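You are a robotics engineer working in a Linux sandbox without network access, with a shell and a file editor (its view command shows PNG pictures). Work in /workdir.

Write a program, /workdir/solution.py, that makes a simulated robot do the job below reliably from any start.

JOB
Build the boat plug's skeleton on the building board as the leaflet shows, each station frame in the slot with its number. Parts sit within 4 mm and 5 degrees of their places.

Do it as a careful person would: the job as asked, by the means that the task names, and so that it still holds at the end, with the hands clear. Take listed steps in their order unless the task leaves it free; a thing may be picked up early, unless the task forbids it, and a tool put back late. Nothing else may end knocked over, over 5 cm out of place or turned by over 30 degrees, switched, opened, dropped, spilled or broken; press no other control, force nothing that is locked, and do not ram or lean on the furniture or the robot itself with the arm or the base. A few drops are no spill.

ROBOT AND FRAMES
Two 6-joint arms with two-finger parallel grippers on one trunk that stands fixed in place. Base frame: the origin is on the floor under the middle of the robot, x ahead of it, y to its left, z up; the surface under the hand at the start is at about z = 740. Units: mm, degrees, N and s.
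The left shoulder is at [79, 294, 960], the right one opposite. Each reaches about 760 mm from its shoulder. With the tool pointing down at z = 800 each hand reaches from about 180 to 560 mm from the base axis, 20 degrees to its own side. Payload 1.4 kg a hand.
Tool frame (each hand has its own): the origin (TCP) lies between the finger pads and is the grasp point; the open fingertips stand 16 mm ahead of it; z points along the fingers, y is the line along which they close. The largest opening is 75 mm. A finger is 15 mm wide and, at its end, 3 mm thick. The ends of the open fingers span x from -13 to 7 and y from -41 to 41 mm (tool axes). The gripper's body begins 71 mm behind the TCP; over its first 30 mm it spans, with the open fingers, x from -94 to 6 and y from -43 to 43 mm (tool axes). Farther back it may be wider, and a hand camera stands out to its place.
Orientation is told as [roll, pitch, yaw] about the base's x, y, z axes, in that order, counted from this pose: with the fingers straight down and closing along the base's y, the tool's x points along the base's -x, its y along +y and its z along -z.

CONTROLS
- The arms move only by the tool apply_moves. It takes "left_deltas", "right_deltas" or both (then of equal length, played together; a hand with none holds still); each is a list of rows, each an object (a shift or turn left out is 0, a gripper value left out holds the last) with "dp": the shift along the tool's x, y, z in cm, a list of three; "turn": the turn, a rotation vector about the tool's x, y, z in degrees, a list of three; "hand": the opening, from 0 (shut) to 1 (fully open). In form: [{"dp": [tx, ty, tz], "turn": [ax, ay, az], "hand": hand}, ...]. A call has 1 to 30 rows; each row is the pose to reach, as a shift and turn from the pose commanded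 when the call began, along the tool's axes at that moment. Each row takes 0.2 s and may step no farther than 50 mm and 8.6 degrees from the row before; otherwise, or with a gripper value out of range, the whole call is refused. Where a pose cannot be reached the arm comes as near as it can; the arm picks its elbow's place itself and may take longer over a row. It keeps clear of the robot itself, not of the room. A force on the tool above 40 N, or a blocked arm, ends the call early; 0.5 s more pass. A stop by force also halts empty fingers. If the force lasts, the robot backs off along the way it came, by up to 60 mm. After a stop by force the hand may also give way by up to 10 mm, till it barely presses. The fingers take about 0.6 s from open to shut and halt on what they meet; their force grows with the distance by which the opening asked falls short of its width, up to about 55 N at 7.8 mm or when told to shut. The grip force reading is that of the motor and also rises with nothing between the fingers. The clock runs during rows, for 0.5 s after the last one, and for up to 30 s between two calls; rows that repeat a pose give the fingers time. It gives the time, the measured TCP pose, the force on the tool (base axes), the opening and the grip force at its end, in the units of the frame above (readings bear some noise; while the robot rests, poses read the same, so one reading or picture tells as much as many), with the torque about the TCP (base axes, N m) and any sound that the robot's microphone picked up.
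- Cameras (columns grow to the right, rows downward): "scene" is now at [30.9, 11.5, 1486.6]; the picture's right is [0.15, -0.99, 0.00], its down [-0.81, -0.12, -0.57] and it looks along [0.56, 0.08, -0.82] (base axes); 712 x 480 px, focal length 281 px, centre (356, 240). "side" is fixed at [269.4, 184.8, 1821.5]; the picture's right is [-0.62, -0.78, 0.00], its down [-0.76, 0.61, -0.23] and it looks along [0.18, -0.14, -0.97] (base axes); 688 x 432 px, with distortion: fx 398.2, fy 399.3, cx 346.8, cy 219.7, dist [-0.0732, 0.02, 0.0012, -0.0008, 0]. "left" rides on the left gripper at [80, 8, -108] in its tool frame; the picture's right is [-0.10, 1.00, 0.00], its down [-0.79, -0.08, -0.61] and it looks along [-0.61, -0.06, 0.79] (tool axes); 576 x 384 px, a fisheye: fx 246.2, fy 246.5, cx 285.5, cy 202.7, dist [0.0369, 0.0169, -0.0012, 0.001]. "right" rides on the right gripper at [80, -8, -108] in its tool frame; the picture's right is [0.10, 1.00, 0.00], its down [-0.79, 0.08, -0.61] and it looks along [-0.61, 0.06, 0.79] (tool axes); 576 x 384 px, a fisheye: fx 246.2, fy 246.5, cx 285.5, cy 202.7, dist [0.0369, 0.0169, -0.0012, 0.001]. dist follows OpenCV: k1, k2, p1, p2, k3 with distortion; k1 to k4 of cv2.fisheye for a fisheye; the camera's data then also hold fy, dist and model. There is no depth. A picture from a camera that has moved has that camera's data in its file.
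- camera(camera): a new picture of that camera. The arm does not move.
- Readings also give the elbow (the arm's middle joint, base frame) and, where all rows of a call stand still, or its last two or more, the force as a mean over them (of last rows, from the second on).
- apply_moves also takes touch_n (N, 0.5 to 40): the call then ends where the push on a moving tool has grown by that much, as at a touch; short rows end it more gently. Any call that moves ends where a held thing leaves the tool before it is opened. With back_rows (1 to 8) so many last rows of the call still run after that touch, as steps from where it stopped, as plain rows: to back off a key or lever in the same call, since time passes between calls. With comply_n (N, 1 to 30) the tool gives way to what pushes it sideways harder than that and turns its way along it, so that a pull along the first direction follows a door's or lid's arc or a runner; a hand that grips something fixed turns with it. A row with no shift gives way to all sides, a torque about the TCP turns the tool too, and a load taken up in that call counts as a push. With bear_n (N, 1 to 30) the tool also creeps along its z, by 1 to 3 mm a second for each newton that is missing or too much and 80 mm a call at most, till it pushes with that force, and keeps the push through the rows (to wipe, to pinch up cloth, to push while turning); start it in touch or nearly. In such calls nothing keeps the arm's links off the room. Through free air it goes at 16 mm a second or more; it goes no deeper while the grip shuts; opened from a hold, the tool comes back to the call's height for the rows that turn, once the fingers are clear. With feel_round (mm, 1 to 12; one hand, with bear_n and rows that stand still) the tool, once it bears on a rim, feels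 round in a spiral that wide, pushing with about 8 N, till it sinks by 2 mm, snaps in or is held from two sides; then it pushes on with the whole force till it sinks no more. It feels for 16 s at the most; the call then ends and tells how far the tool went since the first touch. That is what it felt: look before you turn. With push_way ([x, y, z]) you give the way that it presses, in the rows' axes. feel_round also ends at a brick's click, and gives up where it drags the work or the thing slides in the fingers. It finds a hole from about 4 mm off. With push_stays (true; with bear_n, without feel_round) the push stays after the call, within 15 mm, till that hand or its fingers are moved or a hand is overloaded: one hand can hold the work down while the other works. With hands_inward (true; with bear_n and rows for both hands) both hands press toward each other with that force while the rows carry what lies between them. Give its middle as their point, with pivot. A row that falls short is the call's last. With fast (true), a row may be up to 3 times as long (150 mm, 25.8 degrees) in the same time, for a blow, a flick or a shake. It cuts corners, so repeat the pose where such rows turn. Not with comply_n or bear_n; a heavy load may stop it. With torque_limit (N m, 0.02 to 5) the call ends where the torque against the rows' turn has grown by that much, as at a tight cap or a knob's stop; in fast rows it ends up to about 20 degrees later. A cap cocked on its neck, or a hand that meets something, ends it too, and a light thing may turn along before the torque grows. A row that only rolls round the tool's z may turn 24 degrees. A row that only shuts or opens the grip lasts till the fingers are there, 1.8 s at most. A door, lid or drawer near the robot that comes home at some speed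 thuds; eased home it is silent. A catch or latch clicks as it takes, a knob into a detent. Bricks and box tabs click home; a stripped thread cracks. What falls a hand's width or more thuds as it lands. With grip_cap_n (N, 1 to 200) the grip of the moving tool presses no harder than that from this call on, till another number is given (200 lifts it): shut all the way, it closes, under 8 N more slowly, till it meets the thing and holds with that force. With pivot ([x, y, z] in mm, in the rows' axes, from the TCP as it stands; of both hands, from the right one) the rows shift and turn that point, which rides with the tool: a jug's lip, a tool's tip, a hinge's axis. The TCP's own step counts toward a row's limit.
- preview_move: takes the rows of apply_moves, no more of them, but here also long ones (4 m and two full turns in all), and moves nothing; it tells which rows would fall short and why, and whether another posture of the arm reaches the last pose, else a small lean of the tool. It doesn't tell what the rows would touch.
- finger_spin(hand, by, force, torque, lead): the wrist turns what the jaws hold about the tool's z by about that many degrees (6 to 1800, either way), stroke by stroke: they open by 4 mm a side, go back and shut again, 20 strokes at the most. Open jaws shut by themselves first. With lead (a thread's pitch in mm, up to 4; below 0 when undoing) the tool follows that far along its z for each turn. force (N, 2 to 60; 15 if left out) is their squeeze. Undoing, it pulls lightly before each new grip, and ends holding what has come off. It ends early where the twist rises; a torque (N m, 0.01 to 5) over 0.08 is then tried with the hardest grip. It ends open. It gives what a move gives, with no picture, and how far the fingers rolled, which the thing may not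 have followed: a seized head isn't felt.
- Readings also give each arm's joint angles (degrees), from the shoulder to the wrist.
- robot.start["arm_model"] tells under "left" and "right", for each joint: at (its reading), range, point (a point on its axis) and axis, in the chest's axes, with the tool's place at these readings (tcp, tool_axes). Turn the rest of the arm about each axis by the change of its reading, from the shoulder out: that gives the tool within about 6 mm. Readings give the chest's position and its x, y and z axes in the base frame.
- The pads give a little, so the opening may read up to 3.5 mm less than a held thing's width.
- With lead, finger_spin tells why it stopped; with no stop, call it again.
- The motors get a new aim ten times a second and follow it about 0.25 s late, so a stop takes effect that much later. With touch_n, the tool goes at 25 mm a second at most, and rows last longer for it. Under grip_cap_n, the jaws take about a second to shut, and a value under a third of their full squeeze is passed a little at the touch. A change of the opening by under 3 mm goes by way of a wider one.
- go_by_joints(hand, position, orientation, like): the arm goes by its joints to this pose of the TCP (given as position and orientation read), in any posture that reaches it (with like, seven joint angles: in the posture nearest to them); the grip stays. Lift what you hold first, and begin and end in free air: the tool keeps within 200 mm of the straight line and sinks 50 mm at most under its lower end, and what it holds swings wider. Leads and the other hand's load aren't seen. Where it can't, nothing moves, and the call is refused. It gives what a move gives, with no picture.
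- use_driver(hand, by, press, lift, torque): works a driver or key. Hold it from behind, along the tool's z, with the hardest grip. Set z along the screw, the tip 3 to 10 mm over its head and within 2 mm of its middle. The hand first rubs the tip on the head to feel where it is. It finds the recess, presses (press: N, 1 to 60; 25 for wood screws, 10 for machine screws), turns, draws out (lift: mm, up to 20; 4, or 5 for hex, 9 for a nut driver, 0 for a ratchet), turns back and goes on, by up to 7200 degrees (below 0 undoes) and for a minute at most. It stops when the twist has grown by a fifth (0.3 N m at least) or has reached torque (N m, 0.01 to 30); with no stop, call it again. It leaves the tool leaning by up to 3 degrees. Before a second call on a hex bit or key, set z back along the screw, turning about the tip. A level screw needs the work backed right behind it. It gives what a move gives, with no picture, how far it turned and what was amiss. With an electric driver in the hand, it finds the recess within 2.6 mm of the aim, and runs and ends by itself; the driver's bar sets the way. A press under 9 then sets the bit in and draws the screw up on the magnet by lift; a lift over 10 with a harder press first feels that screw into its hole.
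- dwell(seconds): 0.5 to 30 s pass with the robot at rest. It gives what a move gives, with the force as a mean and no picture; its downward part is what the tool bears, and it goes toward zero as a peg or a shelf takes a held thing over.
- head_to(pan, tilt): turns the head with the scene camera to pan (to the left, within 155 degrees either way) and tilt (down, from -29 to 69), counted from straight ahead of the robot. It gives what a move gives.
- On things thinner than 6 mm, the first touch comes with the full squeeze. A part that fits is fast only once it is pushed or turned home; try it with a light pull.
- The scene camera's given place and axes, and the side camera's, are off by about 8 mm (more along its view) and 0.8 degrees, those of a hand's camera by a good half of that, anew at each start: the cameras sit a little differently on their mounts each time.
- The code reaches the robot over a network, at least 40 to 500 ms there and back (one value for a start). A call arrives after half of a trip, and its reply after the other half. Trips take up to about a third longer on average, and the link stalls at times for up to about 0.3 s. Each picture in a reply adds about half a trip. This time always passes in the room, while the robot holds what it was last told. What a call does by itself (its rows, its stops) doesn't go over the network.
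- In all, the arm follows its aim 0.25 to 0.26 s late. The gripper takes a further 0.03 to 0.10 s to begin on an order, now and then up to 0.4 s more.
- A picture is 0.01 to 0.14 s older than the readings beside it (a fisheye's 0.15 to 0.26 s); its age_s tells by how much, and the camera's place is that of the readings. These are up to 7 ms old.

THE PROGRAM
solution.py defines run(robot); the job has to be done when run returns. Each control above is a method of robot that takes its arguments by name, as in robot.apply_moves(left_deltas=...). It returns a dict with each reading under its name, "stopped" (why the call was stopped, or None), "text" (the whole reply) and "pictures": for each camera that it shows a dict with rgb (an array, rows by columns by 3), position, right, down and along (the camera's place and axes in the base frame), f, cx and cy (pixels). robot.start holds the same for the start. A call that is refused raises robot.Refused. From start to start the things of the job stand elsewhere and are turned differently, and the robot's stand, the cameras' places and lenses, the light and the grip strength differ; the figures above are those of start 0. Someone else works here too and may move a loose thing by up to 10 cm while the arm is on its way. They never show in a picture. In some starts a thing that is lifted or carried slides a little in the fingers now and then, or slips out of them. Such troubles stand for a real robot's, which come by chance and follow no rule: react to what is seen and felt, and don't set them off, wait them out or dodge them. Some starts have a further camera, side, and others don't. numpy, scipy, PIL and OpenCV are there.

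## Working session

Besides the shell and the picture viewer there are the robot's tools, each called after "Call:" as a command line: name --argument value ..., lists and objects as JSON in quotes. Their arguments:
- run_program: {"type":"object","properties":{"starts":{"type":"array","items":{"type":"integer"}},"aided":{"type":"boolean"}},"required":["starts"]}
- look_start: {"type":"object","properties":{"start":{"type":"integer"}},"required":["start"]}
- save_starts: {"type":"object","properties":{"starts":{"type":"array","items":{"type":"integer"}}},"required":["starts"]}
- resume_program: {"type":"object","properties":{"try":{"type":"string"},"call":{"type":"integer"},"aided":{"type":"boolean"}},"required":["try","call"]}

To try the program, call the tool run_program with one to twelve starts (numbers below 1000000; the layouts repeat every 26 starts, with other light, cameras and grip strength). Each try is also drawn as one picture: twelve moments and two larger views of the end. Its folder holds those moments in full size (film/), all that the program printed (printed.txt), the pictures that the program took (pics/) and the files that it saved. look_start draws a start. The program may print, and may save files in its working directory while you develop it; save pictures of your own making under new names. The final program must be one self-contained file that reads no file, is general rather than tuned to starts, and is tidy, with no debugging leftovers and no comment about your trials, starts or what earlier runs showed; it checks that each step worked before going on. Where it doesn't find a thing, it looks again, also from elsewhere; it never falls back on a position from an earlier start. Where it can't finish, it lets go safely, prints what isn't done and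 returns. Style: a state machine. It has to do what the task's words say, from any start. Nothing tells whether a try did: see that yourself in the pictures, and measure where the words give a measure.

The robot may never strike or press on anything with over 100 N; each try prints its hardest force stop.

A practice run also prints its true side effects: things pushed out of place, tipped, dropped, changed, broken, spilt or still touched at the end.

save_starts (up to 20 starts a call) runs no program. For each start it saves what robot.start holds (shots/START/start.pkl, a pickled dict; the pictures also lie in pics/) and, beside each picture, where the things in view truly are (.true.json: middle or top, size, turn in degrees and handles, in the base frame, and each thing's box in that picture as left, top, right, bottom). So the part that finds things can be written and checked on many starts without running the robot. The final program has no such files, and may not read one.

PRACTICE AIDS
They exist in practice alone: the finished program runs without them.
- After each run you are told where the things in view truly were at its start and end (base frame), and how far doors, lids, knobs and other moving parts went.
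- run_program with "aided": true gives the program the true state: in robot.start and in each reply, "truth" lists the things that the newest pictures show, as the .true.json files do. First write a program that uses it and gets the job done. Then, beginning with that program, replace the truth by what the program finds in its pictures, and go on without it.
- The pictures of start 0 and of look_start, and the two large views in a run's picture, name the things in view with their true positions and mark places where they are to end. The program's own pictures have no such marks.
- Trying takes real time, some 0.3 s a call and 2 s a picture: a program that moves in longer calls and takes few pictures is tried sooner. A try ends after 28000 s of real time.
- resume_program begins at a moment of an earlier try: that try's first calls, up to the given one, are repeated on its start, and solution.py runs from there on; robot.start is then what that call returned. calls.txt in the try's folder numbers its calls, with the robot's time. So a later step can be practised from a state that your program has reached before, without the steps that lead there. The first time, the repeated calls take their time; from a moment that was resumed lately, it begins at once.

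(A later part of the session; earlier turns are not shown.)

```bash
cd /workdir; ls; wc -l src/*.py; cat lib2.py
```

```text
Pbatten.pkl
Pboard.pkl
Pbow.pkl
Pfin.pkl
Pfing.pkl
Pfing2.pkl
Pfing3.pkl
Pframes.pkl
Pframes2.pkl
Prudder.pkl
Pstern.pkl
Pstringer.pkl
base.py
calib13.pkl
cam.py
explore.py
k1.py
kin.py
lib.py
lib2.py
m1.py
m2.py
m3.py
mdl.py
mont.py
pics
poses.pkl
runs
shots
solution.py
src
start0
sv.py
t1.py
t10.py
t2.py
t3.py
t4.py
t5.py
t6.py
t7.py
t8.py
t9.py
tab.py
v
views.pkl
views.py
   72 src/a_geom.py
   86 src/b_mesh.py
   82 src/c_parts.py
  279 src/d_see.py
  160 src/e_arm.py
  113 src/f_find.py
  253 src/g_plan.py
 1045 total
import pickle,json,glob,time,sys
for f in sorted(glob.glob('/workdir/src/*.py')): exec(compile(open(f).read(),f,'exec'))
from cam import start,truth
np.set_printoptions(precision=2,suppress=True,linewidth=200)
I4=np.eye(4)
def draw(pic,outs,sc=2,rot180=True):
    im=cv2.resize(pic.rgb,None,fx=sc,fy=sc,interpolation=cv2.INTER_CUBIC); im=(255*(im/255.)**.8).astype(np.uint8)
    for o,T in outs:
        if not len(o): continue
        px=o.pixels(T); f,w=o.match(T,2.); m=np.abs(o.misses(T,f))
        for q,a,b in zip(px,w,m):
            c=(255,0,255) if a<.3 or b>1.5 else (0,0,255) if b<.6 else (255,255,0)
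            x,y=np.round((q+.5)*sc-.5).astype(int); im[y:y+2,x:x+2]=c
    return im[::-1,::-1].copy() if rot180 and pic.fisheye else im
def tile(ims,cols,f='/workdir/v/a.png'):
    h=max(i.shape[0] for i in ims);w=max(i.shape[1] for i in ims)
    M=np.zeros((h*((len(ims)+cols-1)//cols),w*cols,3),np.uint8)
    for k,i in enumerate(ims): M[h*(k//cols):h*(k//cols)+i.shape[0],w*(k%cols):w*(k%cols)+i.shape[1]]=i
    cv2.imwrite(f,M[...,::-1])
```

```bash
cd /workdir; cat src/a_geom.py src/b_mesh.py src/c_parts.py
```

```text
import copy
import dataclasses
import functools
import itertools
import math

import cv2
import numpy as np
from scipy.spatial.transform import Rotation

# ---------------------------------------------------------------------------
# Poses (4 x 4 matrices, mm and degrees)
# ---------------------------------------------------------------------------

DOWN = np.diag([-1.0, 1.0, -1.0])
UP = np.array([0.0, 0.0, 1.0])


def unit(v):
    return v / (np.linalg.norm(v, axis=-1, keepdims=True) + 1e-12)


def rot(vector):
    return cv2.Rodrigues(np.radians(np.asarray(vector, float)))[0]


def rotvec(matrix):
    return np.degrees(Rotation.from_matrix(matrix[:3, :3]).as_rotvec())


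def pose(position=(0, 0, 0), turn=(0, 0, 0)):
    """A pose from a position and a rotation vector or matrix; or a stack of them."""
    T = np.zeros(np.shape(position)[:-1] + (4, 4))
    T[..., :3, :3] = rot(turn) if np.ndim(turn) == 1 else turn
    T[..., :3, 3] = position
    T[..., 3, 3] = 1
    return T


def inv(T):
    return np.linalg.inv(T)


def carry(T, points):
    """Points moved by a pose, or by each of a stack of poses."""
    moved = np.asarray(points, float) @ np.swapaxes(T[..., :3, :3], -1, -2)
    return moved + (T[:3, 3] if T.ndim == 2 else T[..., None, :3, 3])


def nudged(T, step):
    """T shifted and turned along its own axes."""
    return T @ pose(step[:3], step[3:])


def between(A, B):
    """The step, along A's axes, that nudges A to B."""
    D = inv(A) @ B
    return np.r_[D[:3, 3], rotvec(D)]


def shifted(T, shift):
    return pose(shift) @ T


def yaw_of(T):
    return math.degrees(math.atan2(T[1, 0] - T[0, 1], T[0, 0] + T[1, 1]))


def tilt_of(T):
    return math.degrees(math.acos(np.clip(T[2, 2], -1, 1)))


# ---------------------------------------------------------------------------
# Solids
# ---------------------------------------------------------------------------

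COLOURS = {
    "table": (135, 145, 150), "pine": (228, 200, 152), "pit": (160, 140, 106),
    "brown": (190, 132, 78), "green": (105, 195, 150), "mahogany": (150, 72, 56),
    "red": (190, 52, 44), "blue": (48, 92, 175), "steel": (200, 200, 200),
    "black": (52, 52, 52), "paper": (235, 238, 235),
}


def triangulate(points):
    """Ear clipping of a flat polygon; gives triples of indices."""
    normal = np.cross(points, np.roll(points, -1, 0)).sum(0)
    left, triangles = list(range(len(points))), []
    while len(left) > 3:
        for k in range(len(left)):
            ear = [left[k - 1], left[k], left[(k + 1) % len(left)]]
            a, b, c = points[ear]
            rest = points[[i for i in left if i not in ear]]
            inside = np.all([np.cross(v - u, rest - u) @ normal > -1e-6
                             for u, v in ((a, b), (b, c), (c, a))], 0)
            if np.cross(b - a, c - b) @ normal > 0 and not inside.any():
                break
        triangles.append(ear)
        left.pop(k)
    return triangles + [left]


def box(x, y, z, colour):
    return [[(x[0], y[0], h), (x[1], y[0], h), (x[1], y[1], h), (x[0], y[1], h)] for h in z], colour


def plate(outline, across, thickness, colour):
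    """An upright plate; `across` is the axis (0 or 1) of its thickness."""
    return [[(t, u, z) if across == 0 else (u, t, z) for u, z in outline]
            for t in (-thickness / 2, thickness / 2)], colour


class Shape:
    """A union of solids, each a stack of rings with a colour."""

    def __init__(self, solids):
        vertices, faces, colours = [], [], []
        for rings, colour in solids:
            rings = np.array(rings, float)
            area = np.cross(rings[0], np.roll(rings[0], -1, 0)).sum(0)
            if area @ (rings[1] - rings[0]).mean(0) < 0:
                rings = rings[:, ::-1]
            index = len(vertices) + np.arange(rings[..., 0].size).reshape(rings.shape[:2])
            vertices += list(rings.reshape(-1, 3))
            own = [list(index[0, ::-1]), list(index[-1])]
            for a, b in zip(index, index[1:]):
                own += [[a[k - 1], a[k], b[k], b[k - 1]] for k in range(len(a))]
            faces += own
            colours += [np.log(COLOURS[colour])] * len(own)
        self.vertices = V = np.array(vertices)
        self.normals = unit(np.array([np.cross(V[f], np.roll(V[f], -1, 0)).sum(0) for f in faces]))
        self.anchors = np.array([V[f].mean(0) for f in faces])
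        self.colours = np.array(colours)
        triangles, sides = [], {}
        for n, f in enumerate(faces):
            parts = triangulate(V[f]) if len(f) > 4 else [(0, 1, 2), (0, 2, 3)][:len(f) - 2]
            triangles += [[f[i] for i in t] + [n] for t in parts]
            for k in range(len(f)):
                sides.setdefault(tuple(sorted((f[k - 1], f[k]))), []).append(n)
        self.triangles = np.array(triangles)
        self.edges = np.array([[*ends, *pair] for ends, pair in sides.items()])
        self.sharp = (self.normals[self.edges[:, 2]] * self.normals[self.edges[:, 3]]).sum(1) < 0.8
        self.low, self.high = V.min(0), V.max(0)
        self.middle = (self.low + self.high) / 2

    @functools.lru_cache(None)
    def cloud(self, spacing):
        """Points on the surface, about so far apart."""
        points = [self.vertices]
        for a, b, c in self.vertices[self.triangles[:, :3]]:
            n = 1 + int(max(np.linalg.norm([b - a, c - b, a - c], axis=1)) / spacing)
            i, j = np.triu_indices(n + 1)
            points.append(a + np.outer(i, b - a) / n + np.outer(j - i, c - a) / n)
        points = np.concatenate(points)
        first = np.unique(np.round(points / spacing) @ (1e8, 1e4, 1), return_index=True)[1]
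        return points[np.union1d(first, np.arange(len(self.vertices)))]


# ---------------------------------------------------------------------------
# The kit. Each part's own axes are those of the board when it is in its place: y runs from
# the bow to the stern, z is up, and the origin lies in the middle of the part's foot.
# ---------------------------------------------------------------------------

TABLE = 740.0
SLOT_FLOOR, BOARD_TOP = 17.6, 34.3
RACK_FLOOR, RACK_TOP, RACK_PITCH = 9.0, 23.3, 50.0
SHOULDER, SIDE_NOTCH, KEEL_NOTCH = 19.0, 40.9, 52.9
STATIONS = 135.0 - 54.0 * np.arange(6)
FRAME_SIZES = ((66.7, 66.7), (74.8, 73.4), (77.4, 80.7), (74.7, 80.7), (66.2, 76.7), (52.4, 70.4))
BOW_POCKET, STERN_POCKET = -185.0, 183.0
FIN_PINS, RUDDER_PINS, PIN_HEIGHT = (-25.0, 15.0), (134.6, 152.5), 12.0
STRINGER_BEND = 9.55e-4


def hull_section(half_width, height, angles):
    """Points (x, z) of the superellipse that all sections of the hull follow."""
    power = 2 / 2.54
    return np.c_[half_width * np.sign(np.cos(angles)) * np.abs(np.cos(angles)) ** power,
                 SHOULDER + (height - SHOULDER) * np.abs(np.sin(angles)) ** power]


def frame_shape(k):
    half_width, height = FRAME_SIZES[k]
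    from_widest = abs(STATIONS[k] - 27)
    notch, gap = 56.65 - 9.6e-4 * from_widest ** 2, 13.8 + 0.026 * from_widest
    outer, inner, keel = (math.acos((x / half_width) ** 1.27) for x in (notch + gap / 2, notch - gap / 2, 6.75))
    half = [(30, 0), (30, SHOULDER), *hull_section(half_width, height, np.linspace(0, outer, 5)),
            (notch + gap / 2, SIDE_NOTCH), (notch - gap / 2, SIDE_NOTCH),
            *hull_section(half_width, height, np.linspace(inner, keel, 5)), (6.75, KEEL_NOTCH)]
    return Shape([plate(half + [(-x, z) for x, z in half[::-1]], 1, 12, "brown")])


def block_shape(sections, tenon):
    rings = [[(x, y, z) for x, z in hull_section(half_width, height, np.linspace(0, math.pi, 15))]
             for y, half_width, height in sections]
    return Shape([(rings, "green"), box((-tenon[0], tenon[0]), (-tenon[1], tenon[1]), (0, SHOULDER), "green")])


def stringer_shape():
    return Shape([([[(x - STRINGER_BEND * y * y, y, z) for x, z in ((-6.15, 0), (6.15, 0), (6.15, 14), (-6.15, 14))]
                    for y in np.linspace(-165.4, 165.4, 13)], "pine")])


def batten_shape():
    profile = [(166.5, 0), (-166.5, 0), (-166.5, 14), (-48.5, 28), (41, 28), (121.5, 14), (166.5, 14)]
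    corners = np.arange(6) * math.pi / 3
    pins = [([[(2.6 * math.cos(a), y + 2.6 * math.sin(a), z) for a in corners] for z in (foot, foot + PIN_HEIGHT)],
             "steel") for places, foot in ((FIN_PINS, 28), (RUDDER_PINS, 14)) for y in places]
    return Shape([plate(profile, 0, 12, "mahogany")] + pins)


def blade_shape(half_length, top_front, height, colour):
    outline = [(half_length, 0), (-half_length, 0), (-half_length, 13.7), (top_front, height), (half_length, height)]
    return Shape([plate(outline, 0, 12, colour)])


def board_shape():
    wall, levels = 41.9, (SLOT_FLOOR, BOARD_TOP)
    solids = [box((-74.8, 74.4), (-234.7, 234.7), (0, SLOT_FLOOR), "pine"),
              box((-40, 40), (-217, 213), (1, SLOT_FLOOR + 0.05), "pit")]
    holes = [(BOW_POCKET, 17.4, 14.35), *((y, 6.32, 30.25) for y in STATIONS[::-1]), (STERN_POCKET, 15.45, 25.3)]
    reached = -219
    for y, half_length, half_width in holes:
        along = (y - half_length, y + half_length)
        solids += [box((-wall, wall), (reached, along[0]), levels, "pine"),
                   box((-wall, -half_width), along, levels, "pine"), box((half_width, wall), along, levels, "pine")]
        reached = along[1]
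    return Shape(solids + [box((-wall, wall), (reached, 215), levels, "pine")])


BOARD = board_shape()
RACK = Shape([box((-54.9, 54.9), (-74.8, 74.8), (0, 8.4), "pit"), box((-41.7, 41.7), (-70.5, 70.5), (8.4, RACK_TOP), "pit")])
LEAFLET = Shape([plate([(0, 0), (134, 265), (137, 264), (3, 0)], 1, 420, "paper")])
FRAMES = [frame_shape(k) for k in range(6)]
STERN = block_shape(((-15.1, 57.1, 67), (15.1, 49.9, 62)), (25, 15))
BOW = block_shape(((17, 36.9, 67.2), (0.3, 30.1, 64.4), (-16.5, 21.1, 58.6), (-33.2, 9.9, 49.6)), (13.8, 17))
STRINGER, BATTEN = stringer_shape(), batten_shape()
FIN, RUDDER = blade_shape(35.9, -11.9, 55, "red"), blade_shape(18.9, -2.7, 42, "blue")
```

```bash
cd /workdir; cat src/d_see.py src/e_arm.py
```

```text
# ---------------------------------------------------------------------------
# Pictures, and the fitting of shapes to their edges
# ---------------------------------------------------------------------------

TONES = np.array([[1, 1, 1], [1.5, 0, -1.5], [-1, 2, -1]]).T / [3, 2, 2]


class Picture:
    """A picture with its lens; `tones` holds log brightness and two log colour ratios."""

    def __init__(self, data):
        self.rgb = np.asarray(data["rgb"])
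        self.focal = np.array([data["f"], data.get("fy", data["f"])])
        self.centre = np.array([data["cx"], data["cy"]]) - 0.5
        self.fisheye = data.get("model") == "fisheye"
        self.dist = np.array(data.get("dist", np.zeros(5)), float)
        u, _, v = np.linalg.svd(np.array([data["right"], data["down"], data["along"]]).T)
        self.told = pose(data["position"], u @ v)
        self.tones = (np.log(self.rgb + 12.0) @ TONES).astype(np.float32)
        self.soft = cv2.GaussianBlur(self.rgb.astype(np.float32), (0, 0), 0.6)
        self.slopes = {}

    def project(self, points):
        x, y, z = np.moveaxis(points, -1, 0)
        k = self.dist
        if self.fisheye:
            r = np.hypot(x, y) + 1e-9
            angle = np.arctan2(r, z)
            a = np.minimum(angle ** 2, 2.5)
            gain = angle * (1 + a * (k[0] + a * (k[1] + a * (k[2] + a * k[3])))) / r
            u, v = x * gain, y * gain
        else:
            u, v = x / np.maximum(z, 1e-3), y / np.maximum(z, 1e-3)
            a = np.minimum(u * u + v * v, 2.5)
            gain = 1 + a * (k[0] + a * (k[1] + a * k[4]))
            u, v = (u * gain + 2 * k[2] * u * v + k[3] * (a + 2 * u * u),
                    v * gain + k[2] * (a + 2 * v * v) + 2 * k[3] * u * v)
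        return np.stack([u, v], -1) * self.focal + self.centre

    def rays(self, pixels):
        flat = (np.asarray(pixels, float) - self.centre) / self.focal
        aim = flat.copy()
        for _ in range(8):
            if self.fisheye:
                angle = np.linalg.norm(aim, axis=-1, keepdims=True) + 1e-9
                rays = np.concatenate([aim * np.sin(angle) / angle, np.cos(angle)], -1)
            else:
                rays = unit(np.concatenate([aim, np.ones_like(aim[..., :1])], -1))
            aim += flat - (self.project(rays) - self.centre) / self.focal
        return rays

    def shows(self, points, margin=6):
        pixels = self.project(points)
        inside = ((pixels > margin) & (pixels < np.array(self.rgb.shape[1::-1]) - margin)).all(-1)
        return inside & (unit(points)[..., 2] > (0.46 if self.fisheye else 0.3))

    def slope(self, pixels, normals, blur):
        """The change of the tones along the normals, at pixels of shape (points, places, 2)."""
        if blur not in self.slopes:
            soft = cv2.GaussianBlur(self.tones, (0, 0), blur)
            gain = 2.5 * math.hypot(blur, 0.9) / 8
            self.slopes[blur] = [cv2.Sobel(soft, -1, i, 1 - i, scale=gain) for i in (1, 0)]
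        grid = pixels.astype(np.float32)
        gx, gy = (cv2.remap(g, grid, None, cv2.INTER_LINEAR) for g in self.slopes[blur])
        return gx * normals[:, None, :1] + gy * normals[:, None, 1:]

    def edge_offset(self, pixels, normals):
        """How far along the normals the colour changes fastest, for edges within a pixel or so."""
        offsets = np.arange(-2.0, 2.1, 0.5)
        grid = (pixels[:, None] + offsets[:, None] * normals[:, None]).astype(np.float32)
        values = cv2.remap(self.soft, grid, None, cv2.INTER_CUBIC)
        change = values[:, 2:] - values[:, :-2]
        change = (change * change[:, 3:4]).sum(-1)
        best = change[:, 1:-1].argmax(1) + 1
        before, here, after = (change[np.arange(len(best)), best + k] for k in (-1, 0, 1))
        fine = 0.25 * (after - before) / np.maximum(2 * here - before - after, 1e-6)
        return offsets[best + 1] + np.clip(fine, -0.25, 0.25)


def cast(rays, scene, up):
    """Depth and expected tones along rays; the scene lists (shape, pose in the camera)."""
    depth = np.full(len(rays), 1e6)
    tones = np.tile(np.log(COLOURS["table"]) @ TONES, (len(rays), 1))
    for shape, T in scene:
        V = carry(T, shape.vertices)
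        centre = carry(T, shape.middle)
        radius, distance = np.linalg.norm(shape.high - shape.middle), np.linalg.norm(centre)
        spread = math.sqrt(1 - (radius / distance) ** 2) if distance > radius else -1
        near = np.flatnonzero(rays @ centre / distance >= spread)
        a, b, c = (V[shape.triangles[:, k]] for k in range(3))
        normal = np.cross(b - a, c - a)
        height = (normal * a).sum(1)
        front = np.flatnonzero(height < -1e-6)
        if not len(near) or not len(front):
            continue
        hit = np.ones((len(near), len(front)), bool)
        for u, v in ((a, b), (b, c), (c, a)):
            hit &= rays[near].astype(np.float32) @ np.cross(u[front], v[front]).T.astype(np.float32) <= 0
        ray, triangle = np.nonzero(hit)
        ray, triangle = near[ray], front[triangle]
        far = height[triangle] / np.minimum((rays[ray] * normal[triangle]).sum(1), -1e-9)
        np.minimum.at(depth, ray, far)
        first = far <= depth[ray]
        face = shape.triangles[triangle[first], 3]
        light = 0.55 + 0.45 * np.clip(shape.normals[face] @ (up @ T[:3, :3]), -0.3, 1)
        tones[ray[first]] = (shape.colours[face] + np.log(light)[:, None]) @ TONES
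    return depth, tones


class Outline:
    """Points on the edges of some bodies that a picture should show, with the step in tone there.

    `bodies` lists (shape, pose) in the frame whose pose in the camera is T; `others` lists
    (shape, pose in the camera) of what else may stand before or behind them.
    """

    def __init__(self, picture, bodies, T, others, up, spacing=3.0):
        points, tangents, self.source = [], [], []
        for n, (shape, B) in enumerate(bodies):
            M = T @ B
            facing = ((shape.anchors - inv(M)[:3, 3]) * shape.normals).sum(1) < 0
            one, two = facing[shape.edges[:, 2]], facing[shape.edges[:, 3]]
            ends = shape.edges[(one != two) | (shape.sharp & one), :2]
            a, b = (carry(M, shape.vertices[ends[:, k]]) for k in (0, 1))
            length = np.linalg.norm(unit(a) - unit(b), axis=1) * picture.focal[0]
            count = np.diff(np.round(np.r_[0, np.cumsum(length / spacing)])).astype(int)
            edge = np.repeat(np.arange(len(ends)), count)
            share = (np.arange(len(edge)) - (np.cumsum(count) - count)[edge] + 0.5) / count[edge]
            points.append(a[edge] + (b - a)[edge] * share[:, None])
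            tangents.append(unit(b - a)[edge])
            self.source.append(np.c_[np.full(len(edge), n), ends[edge], share])
        P, tangent, source = map(np.concatenate, (points, tangents, self.source))
        keep = picture.shows(P)
        P, tangent, source = P[keep], tangent[keep], source[keep]
        ray = unit(P)
        side = unit(np.cross(tangent, ray))
        offsets = np.array([-1.7, -0.08, 0.08, 1.7])[:, None, None] / picture.focal[0]
        scene = [(shape, T @ B) for shape, B in bodies] + list(others)
        depth, tones = cast(unit(ray + offsets * side).reshape(-1, 3), scene, up)
        depth, tones = depth.reshape(4, -1), tones.reshape(4, -1, 3)
        step = tones[2] - tones[1]
        size = np.linalg.norm(step, axis=1)
        blend = np.maximum(np.linalg.norm(tones[0] - tones[1], axis=1),
                           np.linalg.norm(tones[3] - tones[2], axis=1))
        keep = (depth[1:3].min(0) > np.linalg.norm(P, axis=1) - 1.2) & (size > 0.16) & (blend < 0.4 * size)
        P, tangent, side = P[keep], tangent[keep], side[keep]
        pixels = picture.project(P)
        along = unit(picture.project(P + 0.1 * tangent) - pixels)
        across = picture.project(P + 0.1 * side) - pixels
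        self.normals = unit(across - along * (across * along).sum(1, keepdims=True))
        self.points, self.step, self.source = carry(inv(T), P), step[keep], source[keep]
        self.picture = picture

    def __len__(self):
        return len(self.points)

    def thinned(self, count):
        few, stride = copy.copy(self), 1 + len(self) // count
        few.points, few.normals, few.step = self.points[::stride], self.normals[::stride], self.step[::stride]
        return few

    def pixels(self, T):
        return self.picture.project(carry(T, self.points))

    def response(self, pixels, blur):
        """How well the picture at these pixels looks like each point's edge, from 0 to 1."""
        slope = self.picture.slope(pixels, self.normals, blur)
        tint = np.linalg.norm(self.step[:, 1:], axis=1)[:, None]
        colour = (slope[..., 1:] * unit(self.step[:, None, 1:])).sum(-1)
        bright = slope[..., 0] * np.sign(self.step[:, None, 0])
        tinted = np.maximum(colour, 0)
        tinted = tinted + np.minimum(np.abs(bright), 2 * tinted)
        strength = np.where(tint > 0.15, tinted / (0.2 + tint), np.maximum(bright, 0) / 0.3)
        return strength / (strength + 0.5)

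    def match(self, T, reach):
        """For each point the best edge within reach: its place along the normal, and a weight."""
        pixels = self.pixels(T)
        offsets = np.arange(-reach - 1, reach + 1.01, 0.5)
        seen = self.response(pixels[:, None] + offsets[:, None] * self.normals[:, None], 0.6)
        before, here, after = seen[:, :-2], seen[:, 1:-1], seen[:, 2:]
        peaks = np.where((here >= before) & (here > after), here, 0)
        best = (peaks * np.exp(-0.5 * (offsets[1:-1] / reach) ** 2)).argmax(1)
        weight = np.clip((peaks[np.arange(len(best)), best] - 0.2) / 0.3, 0, 1)
        coarse = pixels + offsets[1:-1][best, None] * self.normals
        return (coarse * self.normals).sum(1) + self.picture.edge_offset(coarse, self.normals), weight

    def misses(self, T, found):
        return (self.pixels(T) * self.normals).sum(1) - found


class Fit:
    """The pose in the camera that best lays some bodies' edges on a picture.

    The search starts from `guess`, whose uncertainty along its own axes is `spread` (6 x 6).
    It leaves `pose`, `step` (from the guess), `cov`, `count` (edge points in view) and `score`
    (the share of them that lie on a fitting edge).
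    """

    def __init__(self, picture, bodies, guess, spread, others, up, spacing=3.0):
        self.guess, self.stiffness = guess, np.linalg.inv(spread)
        self.pose, self.step, self.cov, self.score = guess, np.zeros(6), spread, 0.0
        outline = Outline(picture, bodies, guess, others, up, spacing)
        self.outline, self.count = outline, len(outline)
        if self.count < 8:
            return
        motion = self.motion(outline, self.step)
        wander = math.sqrt(np.einsum("nai,ij,naj->", motion, spread, motion) / (2 * self.count))
        starts = [self.step] + (self.search(outline, motion, spread, wander) if wander > 1.2 else [])
        results = []
        for step in starts:
            for reach in (6, 4, 3) if wander > 3 else (3,):
                step = self.improve(outline, step, reach)[0]
            if any(np.abs(motion @ (step - r[1])).mean() < 0.4 for r in results):
                continue
            fresh = Outline(picture, bodies, nudged(guess, step), others, up, spacing)
            if len(fresh) < 8:
                continue
            for reach in (2.5, 2, 1.5):
                step, cov, score = self.improve(fresh, step, reach)
            results.append((score - 0.004 * step @ self.stiffness @ step, step, cov, score, fresh))
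        if results:
            _, self.step, self.cov, self.score, self.outline = max(results, key=lambda r: r[0])
            self.pose, self.count = nudged(guess, self.step), len(self.outline)

    def motion(self, outline, step):
        """How each point's pixel moves with each of the step's six parts."""
        here = outline.pixels(nudged(self.guess, step))
        return np.stack([outline.pixels(nudged(self.guess, step + 0.01 * e)) - here
                         for e in np.eye(6)], -1) / 0.01

    def search(self, outline, motion, spread, wander):
        """Steps to start from: the best shifts across the picture of some likely poses."""
        mean = motion.mean(0)
        gain = spread @ mean.T @ np.linalg.inv(mean @ spread @ mean.T + 0.01 * np.eye(2))
        rest = spread - gain @ mean @ spread
        values, vectors = np.linalg.eigh(rest)
        root = vectors * np.sqrt(np.maximum(values, 0))
        _, sizes, ways = np.linalg.svd((motion @ root).reshape(-1, 6), full_matrices=False)
        sizes /= math.sqrt(len(motion))
        levels = [np.linspace(-2, 2, 2 * min(int(s / 1.2), n) + 1) * (s >= 1.2)
                  for s, n in zip(sizes, (3, 2, 1))]
        radius = min(3 * wander, 60)
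        line = np.linspace(-radius, radius, 2 * int(radius / (3.0 if wander > 5 else 1.5)) + 1)
        shifts = np.stack(np.meshgrid(line, line), -1).reshape(-1, 2)
        few = outline.thinned(150)
        tried = []
        for level in itertools.product(*levels):
            step = root @ ways[:3].T @ level
            pixels = few.pixels(nudged(self.guess, step))
            seen = few.response(pixels[:, None] + shifts, 1.8 if wander > 5 else 1.0).mean(0)
            seen -= 0.004 * ((shifts ** 2).sum(1) / wander ** 2 + np.dot(level, level))
            tried.append((seen.max(), step, pixels + shifts[seen.argmax()]))
        starts = []
        for _, step, target in sorted(tried, key=lambda t: -t[0])[:3]:
            for _ in range(2):
                J = self.motion(few, step).reshape(-1, 6)
                miss = (few.pixels(nudged(self.guess, step)) - target).ravel()
                step = step - np.linalg.solve(J.T @ J / 25 + self.stiffness,
                                              J.T @ miss / 25 + self.stiffness @ step)
            starts.append(step)
        return starts

    def improve(self, outline, step, reach):
        found, weight = outline.match(nudged(self.guess, step), reach)
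        J = (self.motion(outline, step) * outline.normals[..., None]).sum(1)
        noise = 0.25 * max(1.0, len(outline) / 70)
        for _ in range(3):
            miss = outline.misses(nudged(self.guess, step), found)
            trust = weight / (1 + (miss / (0.45 * reach)) ** 2) ** 2 / noise
            H = J.T @ (J * trust[:, None]) + self.stiffness
            step = step - np.linalg.solve(H, J.T @ (trust * miss) + self.stiffness @ step)
        return step, np.linalg.inv(H), float(np.mean(weight * np.exp(-0.5 * (miss / 0.8) ** 2)))


def spread_of(*deviations):
    return np.diag(np.square(deviations, dtype=float))


# ---------------------------------------------------------------------------
# The arms: kinematics, and what lies between their readings and the truth
# ---------------------------------------------------------------------------

SIDES = {"left": 1, "right": -1}
UPPER_ARM, FOREARM, WRIST_LINK = 264.0, math.hypot(245, 60), 74.0
FOREARM_BEND = math.atan2(60, 245)
WRIST_TO_TCP = np.array([44.0, 0.0, 166.3])
JOINT_LOW = np.array([-148, -88, 22, -88, 2, -118.0])
JOINT_HIGH = np.array([173, 118, 165, 88, 178, 118.0])


def about(axis, degrees):
    """Rotation matrices about one of the three axes, for any array of angles."""
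    angle = np.radians(degrees)
    i, j = (axis + 1) % 3, (axis + 2) % 3
    R = np.zeros(np.shape(angle) + (3, 3))
    R[..., axis, axis] = 1
    R[..., i, i] = R[..., j, j] = np.cos(angle)
    R[..., j, i] = np.sin(angle)
    R[..., i, j] = -R[..., j, i]
    return R


def arm_links(side, q):
    """The shoulder, elbow, wrist and hand points, and the tool's pose, at joint angles q (..., 6)."""
    A = about(2, -side * q[..., 0])
    points = [A @ (20, 0, 0) + (60, 300 * side, 960)]
    for k, zero, link in ((1, 0, (0, 0, UPPER_ARM)), (2, 90, (245, 0, 60)), (3, 90, (0, 0, -WRIST_LINK))):
        A = A @ about(1, q[..., k] - zero)
        points.append(points[-1] + A @ link)
    A = A @ about(0, side * (q[..., 4] - 90)) @ about(2, side * q[..., 5]) @ DOWN
    return np.stack(points, -2), pose(points[-1] + A @ WRIST_TO_TCP, A)


def forward(side, q):
    return arm_links(side, q)[1]


def joint_margin(q):
    return np.minimum(q - JOINT_LOW, JOINT_HIGH - q).min(-1)


def joints_for(side, T):
    """Joint angles for tool poses; the elbow comes out overstretched where one is too far."""
    x, y, z = np.moveaxis(T[..., :3, 3] - T[..., :3, :3] @ WRIST_TO_TCP - (60, 300 * side, 960), -1, 0)
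    swing = np.arctan2(y, x)
    M = about(2, -np.degrees(swing)) @ T[..., :3, :3] @ DOWN
    pitch = np.arctan2(M[..., 0, 2], M[..., 2, 2])
    out, z = np.hypot(x, y) + WRIST_LINK * np.sin(pitch) - 20, z + WRIST_LINK * np.cos(pitch)
    fold = (out ** 2 + z ** 2 - UPPER_ARM ** 2 - FOREARM ** 2) / (2 * UPPER_ARM * FOREARM)
    elbow = np.arccos(np.clip(fold, -1, 1))
    lean = np.arctan2(out, z) - np.arctan2(FOREARM * np.sin(elbow), UPPER_ARM + FOREARM * np.cos(elbow))
    elbow = elbow + FOREARM_BEND
    return np.degrees(np.stack([-side * swing, lean, elbow, pitch - lean - elbow + math.pi,
                                math.pi / 2 - side * np.arcsin(np.clip(M[..., 1, 2], -1, 1)),
                                side * np.arctan2(M[..., 1, 0], M[..., 1, 1])], -1))


def read_pose(reply, hand):
    turn = Rotation.from_euler("xyz", reply[hand + "_orientation"], degrees=True).as_matrix()
    return pose(reply[hand + "_position"], turn @ DOWN)


class Calibration:
    """A Kalman filter for one arm's errors, in the frame that the board sets.

    Its state: joint offsets (6), offsets that belong to the present posture (6), sag under the
    arm's weight (4), the shift of the arm's foot (3) and of the camera on its mount (6).
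    """

    LOCAL = np.array([0.08, 0.1, 0.15, 0.2, 0.2, 0.2])
    BORNE = np.array([[1.5, 1, 1], [0, 1, 1], [0, 0, 1], [0, 0, 1]])

    def __init__(self, side, mount):
        self.side, self.nominal = side, mount
        self.state = np.zeros(25)
        self.state[12:16] = -0.04, -0.35, -0.15, -0.8
        self.cov = spread_of(1.3, 1.2, 1.5, 2, 2, 3, *self.LOCAL, 0.1, 0.2, 0.3, 0.4,
                             12, 12, 4, 4.5, 3.5, 5, 0.4, 0.4, 0.4)
        self.posture = None

    def errors(self, q, state):
        """How far the true joint angles lie from the read ones."""
        points, tool = arm_links(self.side, q)
        masses = np.stack([points[..., 1, :], points[..., 2, :], tool[..., :3, :] @ (-44, 0, -120, 1)], -2)
        levers = self.BORNE @ masses - self.BORNE.sum(1)[:, None] * points
        across = about(2, -self.side * q[..., 0])[..., 1]
        axes = np.stack([across] * 3 + [self.side * unit(np.cross(tool[..., :3, 2], across))], -2)
        torques = (levers[..., 1] * axes[..., 0] - levers[..., 0] * axes[..., 1]) / 100
        return state[:6] + state[6:12] + (state[12:16] * torques) @ np.eye(4, 6, 1)

    def tool(self, q, state=None):
        """The tool's true pose at the read joint angles q."""
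        x = self.state if state is None else state
        return shifted(forward(self.side, q + self.errors(q, x)), x[16:19])

    def joints(self, T):
        """The joint readings at which the tool truly has pose T, and how far they are from their limits."""
        true = joints_for(self.side, shifted(T, -self.state[16:19]))
        q = true - self.errors(true - self.state[:6], self.state)
        return q, np.minimum(joint_margin(q), true[..., 2] - JOINT_LOW[2])

    def mount(self, state=None):
        x = self.state if state is None else state
        return pose(x[19:22], x[22:25]) @ self.nominal

    def camera(self, q, state=None):
        return self.tool(q, state) @ self.mount(state)

    def arrive(self, q):
        """Forgets what belonged to the last posture, as far as the arm has left it."""
        if self.posture is not None:
            keep = np.ones(25)
            keep[6:12] = math.exp(-0.1 - np.linalg.norm(q - self.posture) / 40)
            self.state *= keep
            self.cov *= np.outer(keep, keep)
            self.cov[6:12, 6:12] += np.diag(self.LOCAL ** 2 * (1 - keep[6:12] ** 2))
        self.posture = q

    def expect(self, sight):
        """Where `sight(state)` should lie in the camera, how that hangs on the state, and its spread."""
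        guess = sight(self.state)
        J = np.array([between(guess, sight(self.state + 0.01 * e)) for e in np.eye(25)]).T / 0.01
        return guess, J, J @ self.cov @ J.T + 1e-4 * np.eye(6)

    def learn(self, sight, J, spread, fit):
        """Takes in a fit; `spread` also holds the uncertainty of the seen thing's own pose."""
        weight = np.linalg.inv(spread)
        gain = self.cov @ J.T @ weight
        own = J @ gain @ fit.step
        self.state += gain @ fit.step
        for _ in range(2):
            self.state += gain @ (own - between(fit.guess, sight(self.state)))
        self.cov -= gain @ (spread - fit.cov) @ gain.T


@functools.lru_cache(64)
def gripper_shapes(width):
    """The fingers, and the body above them, at an opening in mm."""
    sections = ((16, -6, 0, 2.9), (-10, -28, 0.6, 7.5), (-18.8, -36.6, 1.5, 11), (-49.3, -63, 2.9, 23.7))
    fingers = [([[(6, s * (width / 2 + inner), z), (6, s * (width / 2 + outer), z),
                  (back, s * (width / 2 + 0.4 * inner + 0.6 * outer), z), (back, s * (width / 2 + inner), z)]
                 for z, back, inner, outer in sections], "black") for s in (1, -1)]
    roots = [([[(8, s * (width / 2 + 1), z), (8, s * (width / 2 + 29), z),
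                (back, s * (width / 2 + 29), z), (back, s * (width / 2 + 1), z)]
               for z, back in ((-48, -64), (-62, -96), (-72, -96))], "black") for s in (1, -1)]
    span = max(48, width / 2 + 29)
    body = [box((-96, 9), (-span, span), (-100, -58), "black"), box((-80, -8), (-36, 36), (-200, -100), "black")]
    return Shape(fingers), Shape(roots + body)


@functools.lru_cache(64)
def gripper_cloud(width):
    """Points on the gripper and its camera, for clearance checks."""
    fingers, body = gripper_shapes(width)
    camera = Shape([box((64, 98), (-24, 24), (-126, -92), "black"), box((0, 70), (-14, 14), (-135, -115), "black")])
    return np.concatenate([fingers.cloud(5), body.cloud(16), camera.cloud(10)])
```

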